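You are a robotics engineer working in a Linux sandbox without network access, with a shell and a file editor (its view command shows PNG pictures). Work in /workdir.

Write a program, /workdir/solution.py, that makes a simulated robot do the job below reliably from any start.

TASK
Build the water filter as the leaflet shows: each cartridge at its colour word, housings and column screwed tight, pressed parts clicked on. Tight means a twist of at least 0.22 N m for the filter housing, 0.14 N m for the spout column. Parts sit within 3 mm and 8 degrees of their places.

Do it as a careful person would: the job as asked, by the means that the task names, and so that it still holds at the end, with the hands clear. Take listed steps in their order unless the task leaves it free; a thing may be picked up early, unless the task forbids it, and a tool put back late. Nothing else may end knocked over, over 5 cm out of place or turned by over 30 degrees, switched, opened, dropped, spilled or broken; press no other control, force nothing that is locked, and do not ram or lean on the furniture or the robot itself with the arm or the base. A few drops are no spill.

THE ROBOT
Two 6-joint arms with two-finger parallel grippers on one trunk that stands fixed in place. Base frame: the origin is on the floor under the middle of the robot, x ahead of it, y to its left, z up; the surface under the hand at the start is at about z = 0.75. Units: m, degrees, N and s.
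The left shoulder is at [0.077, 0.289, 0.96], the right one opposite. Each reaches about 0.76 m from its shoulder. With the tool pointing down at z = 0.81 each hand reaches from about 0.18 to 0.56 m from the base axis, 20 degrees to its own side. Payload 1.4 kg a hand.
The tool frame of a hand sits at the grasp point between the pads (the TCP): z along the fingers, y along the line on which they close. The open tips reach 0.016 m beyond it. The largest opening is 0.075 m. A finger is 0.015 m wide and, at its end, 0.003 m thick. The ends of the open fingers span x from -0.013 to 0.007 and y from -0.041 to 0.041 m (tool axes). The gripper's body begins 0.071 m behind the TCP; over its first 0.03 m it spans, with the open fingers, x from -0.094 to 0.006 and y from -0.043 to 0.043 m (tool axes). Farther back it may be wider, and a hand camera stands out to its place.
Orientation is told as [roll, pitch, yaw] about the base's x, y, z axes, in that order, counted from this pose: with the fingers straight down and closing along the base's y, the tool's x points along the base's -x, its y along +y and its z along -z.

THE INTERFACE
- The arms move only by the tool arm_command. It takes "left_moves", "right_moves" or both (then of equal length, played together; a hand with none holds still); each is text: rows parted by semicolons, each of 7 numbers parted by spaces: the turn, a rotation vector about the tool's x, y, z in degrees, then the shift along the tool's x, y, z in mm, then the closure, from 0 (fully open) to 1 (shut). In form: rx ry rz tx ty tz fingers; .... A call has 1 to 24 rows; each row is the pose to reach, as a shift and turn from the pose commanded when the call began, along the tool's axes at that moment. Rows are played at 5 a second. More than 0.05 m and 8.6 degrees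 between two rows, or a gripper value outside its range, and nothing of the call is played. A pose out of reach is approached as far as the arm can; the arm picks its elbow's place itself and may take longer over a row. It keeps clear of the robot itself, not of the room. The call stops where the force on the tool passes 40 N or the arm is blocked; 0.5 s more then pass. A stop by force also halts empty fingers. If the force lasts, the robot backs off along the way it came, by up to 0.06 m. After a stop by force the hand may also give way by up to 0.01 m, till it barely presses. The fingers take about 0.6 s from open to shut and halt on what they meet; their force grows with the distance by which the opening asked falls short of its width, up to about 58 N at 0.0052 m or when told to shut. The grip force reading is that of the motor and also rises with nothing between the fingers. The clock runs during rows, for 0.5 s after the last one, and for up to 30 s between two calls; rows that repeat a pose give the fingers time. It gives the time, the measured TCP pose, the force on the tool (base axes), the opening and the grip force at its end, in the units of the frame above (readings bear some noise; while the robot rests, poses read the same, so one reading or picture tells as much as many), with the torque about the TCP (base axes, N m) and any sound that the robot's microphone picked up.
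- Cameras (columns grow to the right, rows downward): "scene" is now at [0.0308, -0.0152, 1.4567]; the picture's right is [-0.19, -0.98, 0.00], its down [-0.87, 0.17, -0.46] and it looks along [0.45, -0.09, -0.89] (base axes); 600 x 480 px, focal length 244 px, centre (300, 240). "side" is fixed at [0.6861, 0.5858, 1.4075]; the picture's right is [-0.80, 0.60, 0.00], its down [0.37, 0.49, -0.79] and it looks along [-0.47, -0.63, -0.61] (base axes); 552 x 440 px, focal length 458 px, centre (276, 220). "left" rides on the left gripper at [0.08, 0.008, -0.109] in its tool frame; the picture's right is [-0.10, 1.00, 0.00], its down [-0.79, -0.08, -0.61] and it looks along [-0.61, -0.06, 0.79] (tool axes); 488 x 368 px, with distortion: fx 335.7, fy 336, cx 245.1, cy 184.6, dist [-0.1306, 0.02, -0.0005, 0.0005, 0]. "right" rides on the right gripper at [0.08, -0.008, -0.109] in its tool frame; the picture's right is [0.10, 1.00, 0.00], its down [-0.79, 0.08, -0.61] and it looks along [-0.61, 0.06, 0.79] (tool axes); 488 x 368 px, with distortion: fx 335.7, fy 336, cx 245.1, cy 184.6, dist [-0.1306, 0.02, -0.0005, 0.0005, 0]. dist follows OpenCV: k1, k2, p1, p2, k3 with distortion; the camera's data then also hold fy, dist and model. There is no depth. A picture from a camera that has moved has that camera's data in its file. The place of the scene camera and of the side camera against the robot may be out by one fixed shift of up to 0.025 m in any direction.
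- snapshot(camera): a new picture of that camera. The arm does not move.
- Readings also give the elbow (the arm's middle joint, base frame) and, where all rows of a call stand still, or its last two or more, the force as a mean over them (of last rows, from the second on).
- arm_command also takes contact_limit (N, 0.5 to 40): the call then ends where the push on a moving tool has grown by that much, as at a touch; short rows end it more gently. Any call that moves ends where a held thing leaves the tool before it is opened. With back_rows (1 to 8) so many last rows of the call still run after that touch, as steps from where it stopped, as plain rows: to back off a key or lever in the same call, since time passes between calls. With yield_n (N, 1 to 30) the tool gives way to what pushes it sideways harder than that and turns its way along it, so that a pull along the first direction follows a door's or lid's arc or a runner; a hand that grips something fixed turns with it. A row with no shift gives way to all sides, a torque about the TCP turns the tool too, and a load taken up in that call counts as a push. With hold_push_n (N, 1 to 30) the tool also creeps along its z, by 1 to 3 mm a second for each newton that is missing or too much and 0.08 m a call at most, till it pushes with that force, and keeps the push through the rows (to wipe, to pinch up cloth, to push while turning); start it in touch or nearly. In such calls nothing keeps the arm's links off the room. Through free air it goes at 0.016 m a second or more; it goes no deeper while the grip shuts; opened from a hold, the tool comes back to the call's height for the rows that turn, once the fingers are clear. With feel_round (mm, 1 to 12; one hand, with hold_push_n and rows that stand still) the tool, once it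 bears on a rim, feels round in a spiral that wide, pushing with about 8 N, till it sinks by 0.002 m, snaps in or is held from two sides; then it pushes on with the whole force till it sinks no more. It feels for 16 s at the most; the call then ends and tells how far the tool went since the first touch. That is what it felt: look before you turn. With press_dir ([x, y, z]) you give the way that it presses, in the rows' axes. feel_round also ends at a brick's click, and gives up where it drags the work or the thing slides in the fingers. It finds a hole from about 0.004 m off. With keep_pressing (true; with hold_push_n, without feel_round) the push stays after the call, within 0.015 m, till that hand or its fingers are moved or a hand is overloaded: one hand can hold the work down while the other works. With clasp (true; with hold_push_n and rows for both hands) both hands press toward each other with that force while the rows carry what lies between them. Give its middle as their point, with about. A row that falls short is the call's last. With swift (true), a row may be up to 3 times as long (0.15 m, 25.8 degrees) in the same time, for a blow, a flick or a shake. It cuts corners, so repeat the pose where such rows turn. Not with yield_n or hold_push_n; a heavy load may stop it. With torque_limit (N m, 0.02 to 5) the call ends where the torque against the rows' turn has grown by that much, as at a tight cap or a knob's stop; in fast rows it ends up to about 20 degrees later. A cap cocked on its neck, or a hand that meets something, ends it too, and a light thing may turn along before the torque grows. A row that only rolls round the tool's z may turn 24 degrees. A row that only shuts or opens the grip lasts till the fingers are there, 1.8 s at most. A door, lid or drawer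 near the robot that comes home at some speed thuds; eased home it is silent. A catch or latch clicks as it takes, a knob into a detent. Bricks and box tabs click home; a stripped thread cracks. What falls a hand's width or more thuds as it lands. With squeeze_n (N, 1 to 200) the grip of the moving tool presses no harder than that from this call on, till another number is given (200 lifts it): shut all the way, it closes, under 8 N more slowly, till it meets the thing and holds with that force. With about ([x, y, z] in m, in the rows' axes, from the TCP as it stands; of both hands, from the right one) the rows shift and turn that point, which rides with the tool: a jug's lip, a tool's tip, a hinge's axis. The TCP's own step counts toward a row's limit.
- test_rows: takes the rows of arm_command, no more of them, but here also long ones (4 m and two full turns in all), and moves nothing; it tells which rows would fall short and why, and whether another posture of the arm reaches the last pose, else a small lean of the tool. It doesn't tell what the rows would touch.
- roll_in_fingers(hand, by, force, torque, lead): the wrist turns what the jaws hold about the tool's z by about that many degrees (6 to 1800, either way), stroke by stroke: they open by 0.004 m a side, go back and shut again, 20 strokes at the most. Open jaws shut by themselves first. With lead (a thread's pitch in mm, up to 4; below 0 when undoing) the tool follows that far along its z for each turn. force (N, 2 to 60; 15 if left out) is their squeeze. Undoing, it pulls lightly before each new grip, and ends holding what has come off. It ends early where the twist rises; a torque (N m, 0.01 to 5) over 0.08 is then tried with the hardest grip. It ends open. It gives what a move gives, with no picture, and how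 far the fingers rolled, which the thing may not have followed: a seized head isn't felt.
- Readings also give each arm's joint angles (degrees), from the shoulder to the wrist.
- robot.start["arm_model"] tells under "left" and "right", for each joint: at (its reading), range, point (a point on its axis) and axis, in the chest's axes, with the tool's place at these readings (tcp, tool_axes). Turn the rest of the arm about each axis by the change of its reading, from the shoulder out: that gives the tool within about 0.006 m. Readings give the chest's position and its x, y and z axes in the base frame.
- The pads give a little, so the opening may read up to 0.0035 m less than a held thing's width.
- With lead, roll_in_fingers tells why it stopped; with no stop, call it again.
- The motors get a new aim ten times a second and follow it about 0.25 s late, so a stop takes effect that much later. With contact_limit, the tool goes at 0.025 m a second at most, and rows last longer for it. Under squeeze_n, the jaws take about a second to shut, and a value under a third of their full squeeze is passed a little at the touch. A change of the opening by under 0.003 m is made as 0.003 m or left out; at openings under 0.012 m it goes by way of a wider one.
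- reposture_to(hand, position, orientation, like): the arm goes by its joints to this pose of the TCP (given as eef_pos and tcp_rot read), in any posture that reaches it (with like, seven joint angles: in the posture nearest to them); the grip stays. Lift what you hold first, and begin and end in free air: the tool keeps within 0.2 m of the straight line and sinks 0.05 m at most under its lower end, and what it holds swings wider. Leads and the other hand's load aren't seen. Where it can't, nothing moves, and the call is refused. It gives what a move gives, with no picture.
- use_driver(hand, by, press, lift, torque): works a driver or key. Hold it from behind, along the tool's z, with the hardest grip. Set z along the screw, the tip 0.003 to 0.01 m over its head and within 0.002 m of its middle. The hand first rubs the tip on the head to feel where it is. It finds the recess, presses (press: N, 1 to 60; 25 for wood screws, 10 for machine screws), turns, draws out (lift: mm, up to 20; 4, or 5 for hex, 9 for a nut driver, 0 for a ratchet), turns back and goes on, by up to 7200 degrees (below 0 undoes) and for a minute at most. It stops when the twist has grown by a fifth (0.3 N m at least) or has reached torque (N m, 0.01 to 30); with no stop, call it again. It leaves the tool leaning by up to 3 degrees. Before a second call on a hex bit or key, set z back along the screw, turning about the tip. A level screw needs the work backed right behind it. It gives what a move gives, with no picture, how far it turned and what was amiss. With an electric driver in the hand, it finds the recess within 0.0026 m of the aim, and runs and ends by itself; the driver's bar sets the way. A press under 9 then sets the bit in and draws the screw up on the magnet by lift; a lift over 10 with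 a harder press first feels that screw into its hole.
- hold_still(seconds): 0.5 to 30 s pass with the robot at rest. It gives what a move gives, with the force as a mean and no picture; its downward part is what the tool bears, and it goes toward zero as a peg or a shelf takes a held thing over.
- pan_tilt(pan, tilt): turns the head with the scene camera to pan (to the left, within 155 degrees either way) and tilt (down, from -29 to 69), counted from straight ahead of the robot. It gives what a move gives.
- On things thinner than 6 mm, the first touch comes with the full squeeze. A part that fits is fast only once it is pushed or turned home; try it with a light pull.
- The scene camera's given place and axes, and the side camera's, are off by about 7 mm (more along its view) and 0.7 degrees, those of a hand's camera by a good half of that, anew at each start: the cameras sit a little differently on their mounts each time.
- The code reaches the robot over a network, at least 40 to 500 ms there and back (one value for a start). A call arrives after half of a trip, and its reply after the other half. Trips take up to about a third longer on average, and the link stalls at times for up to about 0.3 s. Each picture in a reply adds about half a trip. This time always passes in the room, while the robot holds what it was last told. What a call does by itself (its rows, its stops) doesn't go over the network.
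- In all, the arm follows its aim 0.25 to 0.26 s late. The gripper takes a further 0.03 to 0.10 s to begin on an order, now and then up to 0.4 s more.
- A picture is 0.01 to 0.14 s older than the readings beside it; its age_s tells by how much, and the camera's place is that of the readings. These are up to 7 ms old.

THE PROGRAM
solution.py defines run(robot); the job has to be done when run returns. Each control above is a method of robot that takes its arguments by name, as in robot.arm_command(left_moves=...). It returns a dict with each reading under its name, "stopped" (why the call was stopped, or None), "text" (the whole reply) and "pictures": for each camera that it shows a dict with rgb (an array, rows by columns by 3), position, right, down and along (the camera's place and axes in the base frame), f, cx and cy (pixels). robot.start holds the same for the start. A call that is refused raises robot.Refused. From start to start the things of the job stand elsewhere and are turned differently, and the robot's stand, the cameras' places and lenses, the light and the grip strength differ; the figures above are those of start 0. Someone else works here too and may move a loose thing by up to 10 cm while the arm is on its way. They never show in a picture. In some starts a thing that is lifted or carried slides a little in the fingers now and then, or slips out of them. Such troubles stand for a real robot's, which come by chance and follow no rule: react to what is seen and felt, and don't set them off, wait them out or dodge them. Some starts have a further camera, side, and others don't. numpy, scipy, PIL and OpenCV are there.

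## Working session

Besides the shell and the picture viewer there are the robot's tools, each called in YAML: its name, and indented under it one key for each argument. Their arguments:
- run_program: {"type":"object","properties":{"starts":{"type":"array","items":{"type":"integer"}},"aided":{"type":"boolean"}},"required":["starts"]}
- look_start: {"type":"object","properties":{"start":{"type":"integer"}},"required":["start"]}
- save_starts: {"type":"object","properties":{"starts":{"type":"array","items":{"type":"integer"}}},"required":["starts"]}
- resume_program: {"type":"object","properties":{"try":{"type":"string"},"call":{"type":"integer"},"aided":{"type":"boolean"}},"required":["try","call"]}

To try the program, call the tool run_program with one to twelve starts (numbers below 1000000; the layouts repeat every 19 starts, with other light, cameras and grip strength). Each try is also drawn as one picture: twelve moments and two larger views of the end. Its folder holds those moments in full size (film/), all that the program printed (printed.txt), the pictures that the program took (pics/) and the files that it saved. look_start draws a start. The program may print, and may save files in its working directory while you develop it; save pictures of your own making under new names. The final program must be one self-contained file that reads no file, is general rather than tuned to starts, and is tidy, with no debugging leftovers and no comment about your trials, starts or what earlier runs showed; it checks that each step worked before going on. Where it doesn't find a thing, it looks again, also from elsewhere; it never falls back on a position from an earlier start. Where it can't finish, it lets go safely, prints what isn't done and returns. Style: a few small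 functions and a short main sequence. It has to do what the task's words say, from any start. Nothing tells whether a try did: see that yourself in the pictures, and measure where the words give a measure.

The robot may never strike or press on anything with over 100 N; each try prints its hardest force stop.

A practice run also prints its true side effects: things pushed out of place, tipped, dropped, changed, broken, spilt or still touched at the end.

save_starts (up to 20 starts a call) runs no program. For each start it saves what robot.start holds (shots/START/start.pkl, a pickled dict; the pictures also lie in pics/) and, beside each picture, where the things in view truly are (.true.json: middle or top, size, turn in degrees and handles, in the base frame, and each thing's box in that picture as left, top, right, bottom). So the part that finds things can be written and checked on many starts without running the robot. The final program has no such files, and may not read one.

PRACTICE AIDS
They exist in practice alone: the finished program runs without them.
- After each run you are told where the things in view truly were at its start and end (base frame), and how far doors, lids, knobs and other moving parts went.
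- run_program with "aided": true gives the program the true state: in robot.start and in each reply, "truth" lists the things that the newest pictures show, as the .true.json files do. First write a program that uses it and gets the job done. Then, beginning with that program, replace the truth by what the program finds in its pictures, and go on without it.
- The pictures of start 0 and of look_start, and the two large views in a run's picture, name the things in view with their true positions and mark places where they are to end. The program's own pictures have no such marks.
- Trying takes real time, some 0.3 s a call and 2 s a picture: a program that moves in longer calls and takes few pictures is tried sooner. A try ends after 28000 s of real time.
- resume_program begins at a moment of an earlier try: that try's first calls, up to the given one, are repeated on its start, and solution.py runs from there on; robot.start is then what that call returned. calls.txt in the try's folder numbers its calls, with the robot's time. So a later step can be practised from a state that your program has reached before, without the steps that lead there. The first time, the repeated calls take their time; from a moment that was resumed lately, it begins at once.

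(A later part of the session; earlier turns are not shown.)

```bash
cd /workdir; cat src/a_geometry.py; cut -c1-200 src/b_words.py; cat src/c_view.py
```

```text
"""Builds the three-stage water filter with both arms, guided by the hand cameras."""
import base64
import contextlib
import copy
import functools
import itertools
import zlib
from collections import namedtuple

import cv2
import numpy as np
from numpy import radians as rad
from numpy.linalg import inv, norm
from scipy.spatial.transform import Rotation

MM = .001
UP = np.array([0., 0, 1])
TABLE = .75


# ---------------------------------------------------------------- frames and kinematics

def turn(axis, angle):
    """Rotation matrix about a coordinate axis."""
    i, j = (axis + 1) % 3, (axis + 2) % 3
    R = np.eye(3)
    R[i, i] = R[j, j] = np.cos(angle)
    R[j, i], R[i, j] = np.sin(angle), -np.sin(angle)
    return R


def frame(R=np.eye(3), p=(0, 0, 0)):
    T = np.eye(4)
    T[:3, :3], T[:3, 3] = R, p
    return T


def flat(x, y, z, yaw=0):
    """An upright frame."""
    return frame(turn(2, yaw), (x, y, z))


def raised(T, height):
    return frame(p=UP * height) @ T


def heading(T):
    return np.arctan2(-T[0, 1], T[1, 1])


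def swivelled(T, angle):
    """The pose T, turned about the upright through it."""
    return frame(turn(2, angle) @ T[:3, :3], T[:3, 3])


def twist(x):
    return frame(cv2.Rodrigues(np.array(x[:3], float))[0], x[3:6])


def untwist(T):
    return np.r_[Rotation.from_matrix(T[:3, :3]).as_rotvec(), T[:3, 3]]


def differ(A, B, millimetres, degrees):
    x = untwist(inv(A) @ B)
    return norm(x[3:]) > millimetres * MM or norm(x[:3]) > rad(degrees)


def carry(T, points):
    return np.asarray(points) @ T[:3, :3].T + T[:3, 3]


def unit(v):
    return v / (norm(v, axis=-1, keepdims=True) + 1e-12)


def spread(degrees, millimetres, height=0):
    """Covariance of a twist from the scatter of its turn, about a point at this height, and of its shift."""
    scatter = np.diag(np.r_[rad(degrees) * np.ones(3), np.multiply(millimetres, MM) * np.ones(3)])
    scatter[3:, :3] = np.cross(UP * height, scatter[:3, :3]).T
    return scatter @ scatter.T


DOWN = np.diag([-1., 1, -1])
UPPER_ARM, FOREARM, WRIST, PALM = .264, np.array([.245, 0, .06]), .074, np.array([.044, 0, .1663])
LOW, HIGH = rad([-140, -85, -62, -85, -84, -114]), rad([140, 115, 82, 85, 84, 114])


def tool(point, pitch=0, yaw=0):
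    """Tool pose with the fingers leaning forward from straight down by pitch, toward the heading yaw (degrees)."""
    return frame(turn(2, rad(yaw)) @ turn(1, -rad(pitch)) @ DOWN, point)


def forward(q):
    """Tool pose, seen from the arm's first joint."""
    swing = turn(2, q[0])
    wrist = swing @ turn(1, q[1] + q[2] + q[3])
    R = wrist @ turn(2, q[4]) @ turn(0, q[5]) @ turn(1, np.pi / 2)
    arm = [.02, 0, 0] + turn(1, q[1])[:, 2] * UPPER_ARM + turn(1, q[1] + q[2]) @ FOREARM
    return frame(R, swing @ arm + wrist[:, 0] * WRIST + R @ PALM)


def inverse(T):
    w = T[:3, 3] - T[:3, :3] @ PALM
    swing = np.arctan2(w[1], w[0])
    z = turn(2, -swing) @ T[:3, 2]
    pitch, yaw = np.arctan2(-z[2], z[0]), np.arcsin(z[1])
    out, up, fore = norm(w[:2]) - .02 - WRIST * np.cos(pitch), w[2] + WRIST * np.sin(pitch), norm(FOREARM)
    bend = np.arccos(np.clip((out ** 2 + up ** 2 - UPPER_ARM ** 2 - fore ** 2) / (2 * UPPER_ARM * fore), -1, 1))
    shoulder = np.arctan2(out, up) - np.arctan2(fore * np.sin(bend), UPPER_ARM + fore * np.cos(bend))
    elbow = bend - np.arctan2(FOREARM[0], FOREARM[2])
    roll = (turn(2, swing) @ turn(1, pitch) @ turn(2, yaw)).T @ T[:3, :3] @ turn(1, -np.pi / 2)
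    return np.array([swing, shoulder, elbow, pitch - shoulder - elbow, yaw, np.arctan2(roll[2, 1], roll[1, 1])])


# ---------------------------------------------------------------- clearance

def block(a, b, radius, extra=0):
    """An obstacle: all that lies within the radius of the line from a to b, seen from above, up to the line's top."""
    return [*a[:2], *b[:2], radius, max(a[2], b[2]) + extra]


def clearance(T, balls, blocks):
    """The least gap between balls (x, y, z, radius), given in the frame T, and these obstacles."""
    points, blocks = carry(T, balls[:, :3])[:, None], np.asarray(blocks)
    offset, line = points[..., :2] - blocks[:, :2], blocks[:, 2:4] - blocks[:, :2]
    offset = offset - line * np.clip((offset * line).sum(2) / ((line ** 2).sum(1) + 1e-9), 0, 1)[..., None]
    aside, over = np.sqrt((offset ** 2).sum(2)) - blocks[:, 4], points[..., 2] - blocks[:, 5]
    gaps = np.where((aside > 0) & (over > 0), np.sqrt(aside ** 2 + over ** 2), np.maximum(aside, over))
    return (gaps - balls[:, 3:]).min()


@functools.cache
def gripper_balls(width):
    """Balls in the tool frame that fill the fingers, the gripper's body, the wrist and the camera."""
    balls = []
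    for z in 14.5, 8, 0, -8, -17, -28, -40, -52, -62:
        near, far, r = (np.interp(-z, (-16, 17, 52, 62), row) for row in ((6.5, 9, 12, 12), (-6, -29, -54, -85), (1.5, 3, 9.5, 9.5)))
        balls += [(x, side * (width / MM / 2 + r), z, r) for x in np.linspace(near - r, far + r, 3) for side in (-1, 1)]
    balls += [(x, side * (width / MM / 2 + 8), -61, 9) for x in (-57, -88) for side in (-1, 1)]
    balls += [(x, y, z, 14) for x in (-82, -43, -6) for y in (-34, -12, 12, 34) for z in (-79, -110)]
    balls += [(-44, 0, z, 38) for z in (-140, -175, -210)] + [(x, 0, -120, 8) for x in (20, 40, 60)]
    return np.array(balls + [(90, y, -121, 18) for y in (-8, 8)]) * MM


def wrist_balls(q):
    """Balls, seen from the arm's first joint, that fill the forearm's end and the motor that juts out from the wrist."""
    wrist = frame(turn(2, q[0]) @ turn(1, q[1] + q[2] + q[3]), carry(forward(q), -PALM))
    return np.c_[carry(wrist, [(-WRIST, 0, 0), (0, 0, .045), (0, 0, .07)]), (.04, .033, .033)]


TRUNK = [block((0, -.4, .861), (0, .4, .861), .163)] + [block((.05, y, .95), (.05, y, .95), .06) for y in (-.3, .3)]


def trunk_gap(T, balls):
    """The least gap between these balls and the trunk's slab, whose underside mirrors its top."""
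    x, y, z = carry(T, balls[:, :3]).T
    return clearance(np.eye(4), np.c_[x, y, .833 + abs(z - .833), balls[:, 3]], TRUNK)


def above(G, height):
    """The tool's pose G raised and, near the trunk, brought out from under the slab's edge."""
    return frame(p=(np.clip(.205 - G[0, 3], 0, height), 0, height)) @ G


def behind_trunk(eye, points):
    """Whether the front edge of the trunk's slab hides these points from the eye."""
    edge, way = [.168, 0, .861] - eye, points - eye
    return (edge[0] > 0) & (edge[0] * way[..., 2] < edge[2] * way[..., 0])

# ---------------------------------------------------------------- the base and its print

DECK = 30 * MM
SOCKETS = [np.array([x, 26, 30]) * MM for x in (-82, 0, 82)]
INLET, OUTLET, PIN = (np.array([x, -38, 30]) * MM for x in (-41, 41, 100))
HOLES = [*SOCKETS, INLET, OUTLET]
LABELS = np.array([(-82, -11, 30), (0, -11, 30), (82, -11, 30), (-16, -42, 30), (16, -42, 30)]) * MM
# "1 WHITE", "2 BLACK", "3 ORANGE", "IN" and "OUT" as one strip of bits, four to the millimetre.
PRINT = (
    'c-pO2JC5T<5UoZ7+YXHF)WJaQBTP7f!1ht*2oow0L<$oq^aTv~DCS@ShdzRPuz^z=8<++Nw%@DfN2Ar+UXL3>0csXs{a#g3<X@b7ik*0oy|_jyaY'
    ';gBd-1Iu#Px0zn{#dqg+R1Y=bR)`gpUwD0l`sN3eyo$#jX73v!yr?4pzlc)G%#n-%<FSc@H}lJ`^D;>K-CMh0pbt7jb~_BSlsL#0X)D<B8+>id)Q'
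    'CMbLL^!gyLOn&s9JQHY4F;k>7CP?6ZeJ{0jvPchKSh)^=MV?+Na9EGJBla{3Imhcr-6+@CsM7JXD<>q=4QHp*so#m{ATD^CZSv}t@A$X0WeN|7xf'
    'DPj~7CwAJ3PtqEY7G5cJ&B6gEQo8c_lxOUdNzFGW6gjg0}hYfApY1L0MZAzwfBwbDj@a&KJM{ID)$6Mn^wgLQtkp2w;qaL!Sqf{TLOLC*_H4%tR?'
    'Cb5?a9b2;GgEqvn7(QY23h`hJ9?+jvS+kv+k(ghvS1*3eEKJnGPE$iug9^{gX@loU)RQ#e(ou;=-ASbggDsKY~rI@|@kaswZC@9Cp^OtP`hP<;G|'
    'U_NAJ&p@z&V1NyHSzPzJfagaQub8I5kVxl4LTR#JslM>tuk5>Mj5C@lsrbZZofF#orNI;b^HzH{MrZ}LtG9UWj+x+~nfa3<7eSnUnI;Vprg%i|u0'
    '`s`dCo+>7@4C;oRDe^fR?0aEz1lLgnke(B(Rm>`oQah4qILq#SYI*4+>$b5R5J4Nwd$N&(s<*xPI>25<{(miLG^njrul2hofeMeKQ(NiV>O+sKZ!'
    '%L<u&m_Pe(?j%)5X2sYdoFkm~xZ`nAA8lDcfAj4r>v1C~%UQ>p>j(yRv;xC-VP5Z^RYx0HD+c0#kdO^&;;_^WI6%!uF!@wH(2Jzb#JTx5%t3Do>&'
    'G1Ar5yzH1Diwx>*vs)Rq#hqn`wDTGQl1ZVC9ytiDcP~iTh88!%#J4p{9BrRq~nK3A3em^rLN1IZx_qT**eYcObc+(B?j0Kxx+kE-HBxXV_*ow!u@'
    'vYCiclho`=_IEZcz*xv6p5X+aiVvDYvqrlnQdIWC^%X4%q=NPFfikJmcPFKgFR+jV(nPjXXbbkE_p=QII(HY}n4!IM3n>^U)o&k*$sH)(f2&#;U0'
    'oy;>s6JD2=9+iqf{QgHEo=_S41Td3cX!?PscQjp*xPhimG<|#|djw!f{=cKk-?QT>8pl=1U7SS4-ybtCZPo5MGX})=(=aEyjM8ytfPUhTaN?J;#x'
    '&27QcM+PtUyT-Bd3!3=+>`<FX&WRI(2w8$TKN*u-d5uMK!gnZ<z2F?P@x%je(**Y44HiB)7>6J@sQ%n)T~a$<<E`Q$D(`nl{kozFJq6?|SWmd7AJ'
    '86$YvQ^SZHau6$V0fx0kk-W=<YFhji9fvfSmf6Coo#i1vo')
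WORDS = np.unpackbits(np.frombuffer(zlib.decompress(base64.b85decode(PRINT)), np.uint8))[:597 * 41].reshape(-1, 41).T
WORDS = np.split(cv2.GaussianBlur(-WORDS.astype(np.float32), (0, 0), 2), [161, 322, 483, 532], axis=1)


# ---------------------------------------------------------------- pictures

class View:
    """A hand camera's picture, the pose it was taken from and, for each pixel, how far out nothing is in the way."""

    def __init__(self, picture, pose):
        self.rgb = cv2.GaussianBlur(picture['rgb'].astype(np.float32), (0, 0), .6)
        self.grey = np.log(self.rgb.mean(2) + 15)
        self.focal, self.centre = ([float(picture[key]) for key in keys] for keys in (('f', 'fy'), ('cx', 'cy')))
        self.lens = [float(k) for k in picture['dist'][:2]]
        self.pose, self.maps, self.gripper = pose, {}, []
        self.mask()

    def project(self, points, T=np.eye(4), shifts=None):
        """Pixels of points that are given in the frame T; with shifts of that frame, a row for each."""
        seen = np.moveaxis(carry(inv(self.pose) @ T, points), -1, 0)
        if shifts is not None:
            seen = np.add(seen[:, None], (shifts @ self.pose[:3, :3]).T[..., None], dtype=np.float32)
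        x, y = np.clip(seen[:2] / np.maximum(seen[2], MM), -3, 3)
        r2 = x * x + y * y
        bulge = 1 + r2 * (self.lens[0] + self.lens[1] * r2)
        return np.stack([v * bulge * f + c for v, f, c in zip((x, y), self.focal, self.centre)], -1)

    def range(self, points):
        return np.hypot(points[..., 0] - self.pose[0, 3], points[..., 1] - self.pose[1, 3])

    def mask(self, bodies=()):
        """Takes the gripper and these convex bodies, given by their corners, as all that is in the way."""
        self.free = np.full(self.grey.shape, 9, np.float32)
        covers = [(self.range(corners).min() + 2 * MM, self.project(corners)) for corners in bodies
                  if carry(inv(self.pose), corners)[:, 2].min() > .01]
        for reach, pixels in sorted(covers, key=lambda cover: -cover[0]) + [(0, pixels) for pixels in self.gripper]:
            hull = cv2.convexHull(pixels.round().astype(np.int32))
            cv2.fillConvexPoly(self.free, hull, float(reach))
            cv2.polylines(self.free, [hull], True, float(reach), 6)

    def sight(self, points, T=np.eye(4), shifts=None):
        """Pixels of these points, and which of them are in sight."""
        pixels = self.project(points, T, shifts)
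        places = carry(T, points) if shifts is None else (T[:3, 3] + shifts)[:, None]
        free = sample(self.free, pixels, cv2.INTER_NEAREST, cv2.BORDER_CONSTANT) > self.range(places)
        return pixels, free & ~behind_trunk(self.pose[:3, 3], places)

    def normals(self, outline, T):
        """The way out across each point of an outline, in the picture."""
        points, along, outward, _ = outline
        pixels = self.project(points, T)
        normal = unit(self.project(points + along * 1e-4, T) - pixels)[:, ::-1] * [1, -1]
        return normal * np.sign(((self.project(points + outward * 1e-4, T) - pixels) * normal).sum(1, keepdims=True))

    def lettering(self, T, half, step):
        """The fine detail round the origin of T's plane, seen square on, and where that is in sight."""
        u, v = np.meshgrid(*(np.arange(-round(h / step), round(h / step) + 1) * step for h in half))
        pixels, seen = self.sight(np.dstack([u, v, 0 * u]), T)
        patch = sample(self.grey, pixels)
        return patch - cv2.GaussianBlur(patch, (0, 0), 3 * MM / step), seen

    def edges(self, outline, T, reach):
        """Seeks each point of an outline across its edge. Gives the pixel, the normal there and the contrast."""
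        (pixels, seen), normal, cue = self.sight(outline[0], T), self.normals(outline, T), outline[3]
        steps = np.arange(-reach - 1, reach + 1.1, .25)
        profile = sample(self.rgb, pixels[:, None] + steps[:, None] * normal[:, None], cv2.INTER_CUBIC)
        change = (profile[:, 6:] - profile[:, :-6]) / (profile.mean((1, 2), keepdims=True) + 15)
        rise = np.where(cue.any(1)[:, None], (change * cue[:, None]).sum(2), norm(change, axis=2))
        best = (rise * (1 - .3 * (steps[3:-3] / reach) ** 2)).argmax(1)
        rows = np.arange(len(best))
        for _ in range(3):
            best = np.clip(best, 1, rise.shape[1] - 2)
            best += np.stack([rise[rows, best + k] for k in (-1, 0, 1)]).argmax(0) - 1
        found = pixels + steps[best + 3, None] * normal
        inside = (best > 0) & (best < rise.shape[1] - 1)
        return found, normal, np.where(seen, np.maximum(rise[rows, best], 0) * inside, np.nan)


def sample(image, pixels, mode=cv2.INTER_LINEAR, border=cv2.BORDER_REPLICATE):
    grid = np.asarray(pixels, np.float32).reshape(-1, pixels.shape[-2], 2)
    return cv2.remap(image, grid, None, mode, borderMode=border).reshape(pixels.shape[:-1] + image.shape[2:])


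def circle(centre, radius, cue, count=36):
    """Outline of a level circle: points, tangents, outward directions and the change of colour going outward."""
    angle = np.arange(count) * 2 * np.pi / count
    out = np.c_[np.cos(angle), np.sin(angle), 0 * angle]
    return centre + radius * out, out[:, [1, 0, 2]] * [-1, 1, 0], out, np.ones((count, 3)) * cue


def join(outlines):
    return tuple(np.vstack(column) for column in zip(*outlines))


def adjust(view, T, doubt, match, reaches, guess=None):
    """Fits the pose T of a thing to what match() finds of it in the picture, within the covariance doubt.
    Gives the twist that corrects T, its covariance and the last misses in pixels."""
    x, prior = untwist(inv(T) @ (T if guess is None else guess)), inv(doubt)
    for reach in reaches:
        points, pixels, normals, weights = match(T @ twist(x), reach)

        def miss(x):
            return ((view.project(points, T @ twist(x)) - pixels) * normals).sum(1)

        for scale in np.linspace(max(reach / 2, .5), max(reach / 6, .5), 4):
            misses = miss(x)
            J = np.array([(miss(x + d * 1e-6) - misses) / 1e-6 for d in np.eye(6)])
            weighted = J * weights / (scale ** 2 + misses ** 2)
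            left = inv(prior + weighted @ J.T)
            x = x - left @ (prior @ x + weighted @ misses)
    return x, left, miss(x)


def edge_matches(view, outline, T, reach):
    pixels, normals, contrast = view.edges(outline, T, reach)
    good = contrast > .05
    return outline[0][good], pixels[good], normals[good], np.minimum(contrast[good] / .3, 1) * .5


def peak(scores):
    """Height and place, finer than a cell, of the highest score."""
    y, x = np.unravel_index(scores[1:-1, 1:-1].argmax(), np.subtract(scores.shape, 2))
    near = scores[y:y + 3, x:x + 3]
    shift = [(a - c) / min(2 * (a + c - 2 * b), -1e-6) for a, b, c in (near[1], near[:, 1])]
    return near[1, 1], np.array([x + 1, y + 1]) + np.clip(shift, -1, 1)


def read_labels(view, base, reach):
    """The place and the pixel of each word that is read within reach of its place on the base."""
    found = []
    for place, word in zip(LABELS, WORDS):
        rows, columns = word.shape
        patch, seen = view.lettering(base @ frame(p=place), np.array([columns - 1, rows - 1]) * MM / 8 + reach, MM / 4)
        score, at = peak(cv2.matchTemplate(patch, word, cv2.TM_CCOEFF_NORMED))
        x, y = at.round().astype(int)
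        if score > (.65 if reach > 6 * MM else .72) and seen[y:y + rows, x:x + columns][6:-6, 6:-6].mean() > .9:
            shift = (at - np.subtract(patch.shape, (rows, columns))[::-1] / 2) * MM / 4
            found.append((place, view.project(place + [*shift, 0], base)))
    return found


def seek_base(view, headings):
    """Searches a whole picture for the collars and the print of the base. Gives the best score and pose."""
    ray = view.pose[:3, :3] @ unit(np.array([0, -.15, 1]))
    middle = view.pose[:3, 3] + ray * (TABLE + DECK - view.pose[2, 3]) / min(ray[2], -.4)
    grain = np.random.default_rng(0).normal(0, .012, (501, 501)).astype(np.float32)

    def spun(image, degrees):
        return cv2.warpAffine(image, cv2.getRotationMatrix2D((250, 250), degrees, 1), image.shape)

    def likeness(patch, template):
        template = cv2.GaussianBlur(template.astype(np.float32), (0, 0), .8)
        scores = cv2.matchTemplate(patch + grain, template - cv2.GaussianBlur(template, (0, 0), 3), cv2.TM_CCOEFF_NORMED)
        scores = np.pad(np.maximum(scores - .25, 0), [(n // 2, (n - 1) // 2) for n in template.shape])
        return cv2.GaussianBlur(cv2.dilate(scores, np.ones((9, 9))), (0, 0), 3)

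    deck, rims = (np.multiply(*view.lettering(flat(*middle[:2], TABLE + z), (.25, .25), MM)) for z in (DECK, .043))
    radius = norm(np.mgrid[-27:28, -27:28], axis=0)
    socket = likeness(rims, np.interp(radius, (19.5, 20.5, 22.5, 23.5), (0, 1, 1, .5)))
    port = likeness(rims, np.interp(radius[14:-14, 14:-14], (6.5, 7.5, 10, 11), (0, 1, 1, .6)))
    words = [np.pad(cv2.resize(word, None, fx=.25, fy=.25, interpolation=cv2.INTER_AREA), 3) for word in WORDS]
    best = (-1, None)
    for degrees in headings:
        maps = [likeness(spun(deck, degrees), word) * share for word, share in zip(words, (1, 1, 1, .5, .5))]
        maps += [spun(socket, degrees)] * 3 + [spun(port, degrees)] * 2
        total = sum(cv2.warpAffine(m, np.c_[np.eye(2), -place[:2] / MM], m.shape)
                    for m, place in zip(maps, [*LABELS, *HOLES]))
        score, at = peak(total)
        if score > best[0]:
            best = score, flat(*middle[:2], TABLE, rad(degrees)) @ flat(*(at - 250) * MM, 0)
    return best
```

```bash
cd /workdir; cat src/d_rig.py src/e_hand.py
```

```text
# ---------------------------------------------------------------- calibration

BRIGHTER = unit(np.ones(3))


def finger_outline():
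    """The silhouette of the open fingers in the tool frame."""
    lines = []
    for side in (-1, 1):
        outer = [(7.4 - .08 * z, side * (37.5 + thick), z) for z, thick in ((10, 3), (4, 3.5), (-3, 4.2), (-10, 4.9))]
        inner = [(x, side * 37.5, z) for x, z in ((-10, 8.5), (-15, 2.5), (-21, -5.5), (-26, -13))]
        for line, out in ((outer, side), (inner, -side)):
            lines.append((np.array(line) * MM, unit(np.gradient(line, axis=0)), np.tile([0, out, 0], (4, 1))))
        tip = [(6.3, side * y, 13.7) for y in (38.8, 39, 39.2)]
        lines.append((np.array(tip) * MM, np.tile([0, 1, 0], (3, 1)), np.tile([1, 0, 1], (3, 1))))
    return join([(*line, np.tile(BRIGHTER, (len(line[0]), 1))) for line in lines])


def gripper_pieces(width):
    """Corners, in the tool frame, of the convex pieces of the gripper that its camera sees."""
    def ring(side, z, near, far, thick):
        return [(x, side * (width / MM / 2 + y), z) for x in (near, far) for y in (0, thick)]

    rings = (14, 6.5, -6, 3), (-17, 9, -29, 6), (-52, 12, -54, 19), (-75, 12, -60, 24)
    pieces = [ring(side, *a) + ring(side, *b) for side in (-1, 1) for a, b in zip(rings, rings[1:])]
    pieces.append([(x, y, z) for x in (6, -60) for y in (-75, 75) for z in (-66.5, -80)])
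    return np.array(pieces) * MM


def collar(hole):
    """The height and the inner and outer radius of the collar round a socket or a port."""
    return np.array((14, 20, 23) if hole[1] > 0 else (11.2, 6.9, 10.5)) * MM


RIMS = join([circle(hole + UP * collar(hole)[0], radius, cue, 36 if radius > 15 * MM else 18)
             for hole in HOLES for radius, cue in zip(collar(hole)[1:], (BRIGHTER, -BRIGHTER))])


class Rig:
    """Kalman filter for what the readings do not tell: for each arm the errors of its joints, of its root and of
    its camera's mount and a little play, and the place of the filter's base."""

    ARM = {'left': slice(0, 24), 'right': slice(24, 48)}
    ROOT = {'left': flat(.06, .3, .96), 'right': flat(.06, -.3, .96)}
    PLAY = np.diag(spread(.12, .45))

    def __init__(self):
        self.forget()

    def forget(self):
        arm = np.r_[rad([1, 1.2, 1.2, 2, 2, 2]) ** 2, np.diag(spread(.6, 8)), np.diag(spread(.5, (4, 3, 5))), self.PLAY]
        self.x = np.zeros(51)
        self.P = np.diag(np.r_[arm, arm, .01, .01, .1])
        self.found = False
        for side in self.ARM:
            q = self.joints(side, tool((.35, self.ROOT[side][1, 3] / 2, .87), 10))
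            self.pin(lambda x: self.tool(side, q, x)[:3, 3], 4 * MM)

    def tool(self, side, q, x=None):
        errors = (self.x if x is None else x)[self.ARM[side]]
        return self.ROOT[side] @ twist(errors[6:12]) @ forward(q + errors[:6]) @ twist(errors[18:])

    def joints(self, side, T):
        errors = self.x[self.ARM[side]]
        return inverse(inv(self.ROOT[side] @ twist(errors[6:12])) @ T @ inv(twist(errors[18:]))) - errors[:6]

    def mount(self, hand, x=None):
        return hand.mount @ twist((self.x if x is None else x)[self.ARM[hand.side]][12:18])

    def camera(self, hand, x=None):
        return self.tool(hand.side, hand.q, x) @ self.mount(hand, x)

    def base(self, x=None):
        x, y, yaw = (self.x if x is None else x)[48:]
        return flat(x, y, TABLE, yaw)

    def loosen_base(self, millimetres, degrees):
        self.P[48:, 48:] += np.diag(np.diag(spread(degrees, millimetres))[[3, 4, 2]])

    def pin(self, figures, scatter=0):
        """Takes it as known, within this scatter, that these figures of the state have the values they now have."""
        H = np.array([(figures(self.x + d * 1e-6) - figures(self.x)) / 1e-6 for d in np.eye(len(self.x))]).T
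        self.P -= self.P @ H.T @ inv(H @ self.P @ H.T + np.eye(len(H)) * scatter ** 2) @ H @ self.P

    def observe(self, view, sight, match, reaches, accept, guess=None):
        """Updates the state from a thing whose pose in the camera's frame is sight(state)."""
        x = self.x
        for reaches in reaches, reaches[-1:]:
            seen = sight(x)
            H = np.array([untwist(inv(seen) @ sight(x + d * 1e-6)) / 1e-6 for d in np.eye(len(x))]).T
            expected, doubt = view.pose @ seen @ twist(H @ (self.x - x)), H @ self.P @ H.T
            change, left, misses = adjust(view, expected, doubt, match, reaches, guess)
            if not accept(misses) or change @ inv(doubt) @ change > 50:
                return False
            gain = self.P @ H.T @ inv(doubt)
            x, guess = self.x + gain @ change, expected @ twist(change)
        self.x, self.P = x, self.P - gain @ (doubt - left) @ gain.T
        return True

    def see_fingers(self, hand, view):
        outline = finger_outline()
        return self.observe(view, lambda x: inv(self.mount(hand, x)),
                            lambda T, reach: edge_matches(view, outline, T, reach), (16, 8, 4, 2),
                            lambda misses: (abs(misses) < 1.5).sum() >= len(outline[0]) - 1)

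    def see_base(self, view, reaches=(8, 4, 2), guess=None):
        """Fits the base by its labels and its collars. True if it was seen well."""
        hand, labels = view.hand, []
        play = slice(self.ARM[hand.side].stop - 6, self.ARM[hand.side].stop)
        self.x[play] = self.P[play] = self.P[:, play] = 0
        self.P[play, play] = np.diag(self.PLAY)

        def match(T, reach):
            labels[:] = read_labels(view, T, (reach + 1) * MM)
            found = [([place, place], [pixel, pixel], np.eye(2), [3, 3]) for place, pixel in labels]
            if reach < 6 or not found:
                found.append(edge_matches(view, RIMS, T, reach))
            return tuple(np.concatenate(column) for column in zip(*found))

        def accept(misses):
            close = abs(misses) < .7
            return (all(abs(misses[:2 * len(labels)]) < 1.5) and len(labels) + close.sum() / 25 > 2
                    and (labels or guess is None and close.mean() > .6))

        done = self.observe(view, lambda x: inv(self.camera(hand, x)) @ self.base(x), match, reaches, accept, guess)
        view.pose = self.camera(hand)
        self.found |= done
        return done

    def find_base(self, view):
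        """Seeks the base in a picture whose tilt is in doubt. True if it was found; else also gives the likeliest place."""
        pose, known, best = view.pose, self.found, (0, None)
        headings = np.degrees(self.x[50]) + np.arange(-10, 11, 5) if known else range(0, 360, 5)
        for tilt in (0, 3, -3, 6, -6, 9, -9)[:7 if known else 3]:
            view.pose = tilted = pose @ frame(turn(0, rad(tilt)))
            score, base = seek_base(view, headings)
            view.pose, best = pose, max(best, (score, base), key=lambda found: found[0])
            if not known:
                self.x[48:] = *base[:2, 3], heading(base)
            if score > 1.3 and self.see_base(view, (12, 5, 3, 2), pose @ inv(tilted) @ base):
                return True, self.base()
        return False, best[1]


# ---------------------------------------------------------------- one arm

FRICTION = rad([.27, .8, .58, .42, .35, .35])
STIFFNESS = np.array([80, 80, 80, 10, 10, 10])
BACKLASH = rad([.07, 0, 0, 0, 0, 0])
OPEN = 75 * MM


def camera_pose(picture):
    u, _, v = np.linalg.svd(np.c_[picture['right'], picture['down'], picture['along']])
    return frame(u @ v, picture['position'])


class Hand:
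    """One arm. It takes and gives true poses, and leads each joint by as much as friction holds it back."""

    def __init__(self, robot, rig, side):
        self.robot, self.rig, self.side, self.root = robot, rig, side, Rig.ROOT[side]
        self.outward, self.way, self.read, self.opening, self.asked = np.sign(self.root[1, 3]), np.zeros(6), None, OPEN, OPEN
        self.trusted, self.aligned, self.brightest, self.heard, self.load, self.grip = True, False, 0, '', None, None
        self.parking = tool((.26, self.outward * .42, 1), 10, self.outward * 20)
        self.note(robot.start)
        self.aim = self.read.copy()
        self.mount = inv(self.root @ forward(self.read)) @ camera_pose(robot.start['pictures'][side])

    def note(self, reply):
        turned = Rotation.from_euler('xyz', reply[self.side + '_tcp_rot'], degrees=True).as_matrix()
        self.note_pose(frame(turned @ DOWN, reply[self.side + '_eef_pos']))
        self.width, self.torque = reply[self.side + '_width'], reply[self.side + '_ft_torque'][2]
        self.heard += str(reply.get('heard', ''))

    def note_pose(self, T):
        read = inverse(inv(self.root) @ T)
        if self.read is not None:
            self.way = np.where(abs(read - self.read) > rad(.15), np.sign(read - self.read), self.way)
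        self.read, self.q = read, read - BACKLASH * self.way

    def pose(self):
        return self.rig.tool(self.side, self.q)

    def joints(self, T):
        return self.rig.joints(self.side, T)

    def balls(self):
        """Balls in the tool frame that stand for the gripper and what it holds."""
        held = carry(self.load.local, self.load.shape.corners) if self.load else np.zeros((0, 3))
        return np.vstack([gripper_balls(round(max(self.width, self.opening), 2)), np.pad(held, ((0, 0), (0, 1)))])

    def gap(self, T, blocks):
        """How near the wrist, the gripper and what it holds come to these obstacles, with the tool at the pose T."""
        return min(clearance(T, self.balls(), blocks), clearance(self.root, wrist_balls(self.joints(T)), blocks))

    def azimuth(self, point):
        return np.degrees(np.arctan2(*(point - self.root[:3, 3])[1::-1]))

    def reaches(self, T):
        return self.room(self.joints(T), max(self.width, self.opening)) > 0

    def room(self, q, width):
        """The gap that the hand, opened to this width, keeps to the trunk and the upper arm at these joint angles."""
        T, balls = forward(q), gripper_balls(round(width, 3))
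        if not np.all((q > LOW) & (q < HIGH)):
            return -1
        if T[0, 3] > .32:
            return 1
        x, y, z = turn(1, -q[1]) @ (turn(2, -q[0]) @ carry(T, (.09, 0, -.121)) - [.02, 0, 0])
        return min(trunk_gap(self.root @ T, balls[18:-2]) - 6 * MM, trunk_gap(self.root @ T, balls[-2:]),
                   norm([x, max(abs(y) - .02, 0), min(z, 0)]) - .062)

    def nearest(self, T, inward=0):
        """The pose drawn in toward the shoulder, and farther in or leaning forward where it is out of reach."""
        out = unit((T[:3, 3] - self.root[:3, 3]) * [1, 1, 0])
        for back, lean in sorted(itertools.product(range(-60, 201, 15), range(0, 41, 8)), key=lambda c: abs(c[0]) + 3 * c[1]):
            pose = frame(twist([*np.cross(out, UP) * rad(lean), 0, 0, 0])[:3, :3] @ T[:3, :3], T[:3, 3] - out * (inward + back * MM))
            if self.reaches(pose) and self.joints(pose)[2] > LOW[2] + rad(4):
                return pose

    def send(self, aims, **options):
        """Plays these joint aims as rows."""
        back, rows = inv(forward(self.aim)), []
        for aim in aims:
            x = untwist(back @ forward(aim))
            rows.append(' '.join(f'{v:.3f}' for v in (*np.degrees(x[:3]), *x[3:] / MM, 1 - self.opening / OPEN)))
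        try:
            reply = self.robot.arm_command(**{self.side + '_moves': '; '.join(rows)}, **options)
        except self.robot.Refused as refusal:
            raise Mishap(refusal)
        self.note(reply)
        self.aim, self.asked = aims[-1].copy(), self.opening
        if reply['stopped'] or any('out of reach' in key for key in reply):
            self.aim, self.trusted = self.read.copy(), False
            blocked = differ(forward(self.read), forward(aims[-1]), 15, 10)
            return reply['stopped'] or ('the arm was blocked' if blocked else None)

    def play(self, *aims, rest=1, until='torque grew', **options):
        """Sets the fingers, goes through these joint aims and rests at the last. True if the expected stop ended that."""
        rows, stretch = [self.aim], 3 if options.get('swift') else 1
        for aim in aims:
            rows += in_steps(rows[-1], aim, stretch)
        rows = rows[int(self.opening == self.asked):] + rows[-1:] * rest
        while rows:
            rows[:1] = in_steps(self.aim, rows[0], stretch)
            stopped, rows = self.send(rows[:24], **options), rows[24:]
            if stopped and until not in stopped:
                raise Mishap(stopped)
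            if stopped:
                return True
        return False

    def follow(self, poses, free=True, **options):
        """Moves through these poses. After a free move, the joints' lag shows where the aim really is."""
        start, at, aims, lead = self.q, self.q.copy(), [], self.aim - self.q
        for pose in poses:
            q = np.clip(self.joints(pose), LOW - .02, HIGH + .02)
            going = abs(q - at) > rad(.07)
            lead[going], at[going] = (FRICTION * np.sign(q - at))[going], q[going]
            aims.append(q + lead)
        stopped = self.play(*aims, **options)
        if free and not stopped:
            slid = (abs(self.q - start) > rad(1)) & (abs(lead) == FRICTION)
            self.aim += slid * (.5 if self.trusted else 1) * (self.q + lead - self.aim)
            self.aim, self.trusted = self.q + np.clip(self.aim - self.q, -1.3 * FRICTION, 1.3 * FRICTION), True
        return stopped

    def path(self, goals, step=35 * MM):
        poses = [self.pose()]
        for goal in goals:
            poses += sweep(self.root, poses[-1], goal, step)
            poses += poses[-1:] * (step > 20 * MM and goal is not goals[-1])
        return poses[1:]

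    def go(self, *goals, step=35 * MM, **options):
        return self.follow(self.path(goals, step), **options)

    def holding(self, T):
        """The tool's pose that puts the held thing at the pose T."""
        return T @ inv(self.load.local)

    def push(self, T, force):
        """Pushes the held thing down along the upright through T with this force. Gives its height over T."""
        G = self.holding(raised(T, self.height_over(T)))
        self.play(self.pressing(G, self.load.local, force), rest=3, until='blocked')
        return self.height_over(T)

    def pressing(self, G, local, force):
        """The joint aim with which the tool at the pose G pushes a thing, held at the pose local, down with this force."""
        q = self.joints(G)
        lead = FRICTION * np.sign(self.joints(raised(G, -force * MM / 10)) - q)
        return q + lead - force * self.motion(q, local)[:, 2] / STIFFNESS

    def peck(self, T, depth):
        """Sets the held thing down through the pose T by the shoulder joint alone, so that friction in the others
        cannot spoil its aim. Gives how far below T it got."""
        shoulder, bias = np.eye(6)[1], np.zeros(3)
        line = self.motion(self.joints(self.holding(T)), self.load.local)[1]
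        for allowed in np.linspace(1, 2.2, 8) * MM:
            hover = frame(p=bias + line / line[2] * 4 * MM) @ self.holding(T)
            self.go(raised(hover, 10 * MM), hover, step=6 * MM)
            foot = self.load.pose()[:3, 3] - T[:3, 3]
            miss = foot - line / line[2] * foot[2]
            if norm(miss) < allowed:
                break
            bias = np.clip(bias - .4 * miss, -2.5 * MM, 2.5 * MM)
        if norm(miss) > 4 * MM:
            raise Mishap('the hand is held up on its way')
        aim = np.where(shoulder, self.q + FRICTION, self.aim)
        self.play(*(aim - shoulder * (foot[2] + depth) / line[2] * k / 4 for k in range(1, 5)))
        say('     peck tries %d miss'%round((allowed/MM-1)/1.2*7+1),miss[:2]*1000,'depth %.1f'%(-self.height_over(T)*1000))
        return -self.height_over(T)

    def height_over(self, T):
        return self.load.pose()[2, 3] - T[2, 3]

    def motion(self, q, local):
        """How the foot of a thing, held at the pose local, moves with each joint."""
        feet = np.array([(self.rig.tool(self.side, q + d) @ local)[:3, 3] for d in np.eye(7, 6) * 1e-6])
        return (feet[:6] - feet[6]) / 1e-6

    def jaws(self, width, rest=1, **options):
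        self.opening = min(width, OPEN)
        return self.play(rest=rest, **options)

    def look(self):
        """A new picture. The first ones with open fingers also tell how the camera sits on the hand."""
        picture = self.robot.snapshot(camera=self.side)['pictures'][self.side]
        self.note_pose(camera_pose(picture) @ inv(self.mount))
        if not self.aligned and self.width > OPEN - MM / 2:
            self.brightest = np.maximum(self.brightest, picture['rgb'])
            self.aligned = any(self.rig.see_fingers(self, View({**picture, 'rgb': rgb}, self.rig.camera(self)))
                               for rgb in (picture['rgb'], self.brightest))
        view = View(picture, self.rig.camera(self))
        view.hand, view.q, view.tool = self, self.q, self.pose()
        view.gripper = view.project(gripper_pieces(self.width), view.tool)
        view.mask()
        return view


class Mishap(Exception):
    """A step did not go as meant, and may be tried again."""


class Unfinished(Exception):
    """The job cannot be finished."""


def in_steps(start, end, stretch):
    """Joint aims from start to end, near enough to each other for one row each."""
    x = untwist(inv(forward(start)) @ forward(end))
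    if max(norm(x[:3]) / rad(8.4), norm(x[3:]) / (49 * MM)) < stretch and abs(end - start).max() < 1:
        return [end]
    return in_steps(start, (start + end) / 2, stretch) + in_steps((start + end) / 2, end, stretch)


def sweep(root, start, end, step):
    """Poses from start to end, eased, on a line that bends round the arm's first joint where it is near that."""
    a, b = start[:3, 3] - root[:3, 3], end[:3, 3] - root[:3, 3]
    swings, outs = np.arctan2(*np.transpose([a, b])[1::-1]), norm([a[:2], b[:2]], axis=1)
    Ra, Rb = (turn(2, -swing) @ T[:3, :3] for swing, T in zip(swings, (start, end)))
    roll = inverse(inv(root) @ end)[5] - inverse(inv(root) @ start)[5]
    lean = Rotation.from_matrix(Ra.T @ Rb @ turn(2, -roll)).as_rotvec()
    count = int(1.25 * max(norm(b - a) / step, (norm(lean) + abs(roll - swings[1] + swings[0])) / rad(7.5))) + 1
    poses = []
    for t in np.arange(1, count + 1) / count:
        t = .5 * t + .5 * t * t * (3 - 2 * t)
        p = a + (b - a) * t
        p[:2] *= max(1, min(np.interp(t, (0, 1), outs), .35) / norm(p[:2]))
        R = turn(2, np.arctan2(p[1], p[0])) @ Ra @ cv2.Rodrigues(lean * t)[0] @ turn(2, roll * t)
        poses.append(frame(R, root[:3, 3] + p))
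    return poses
```

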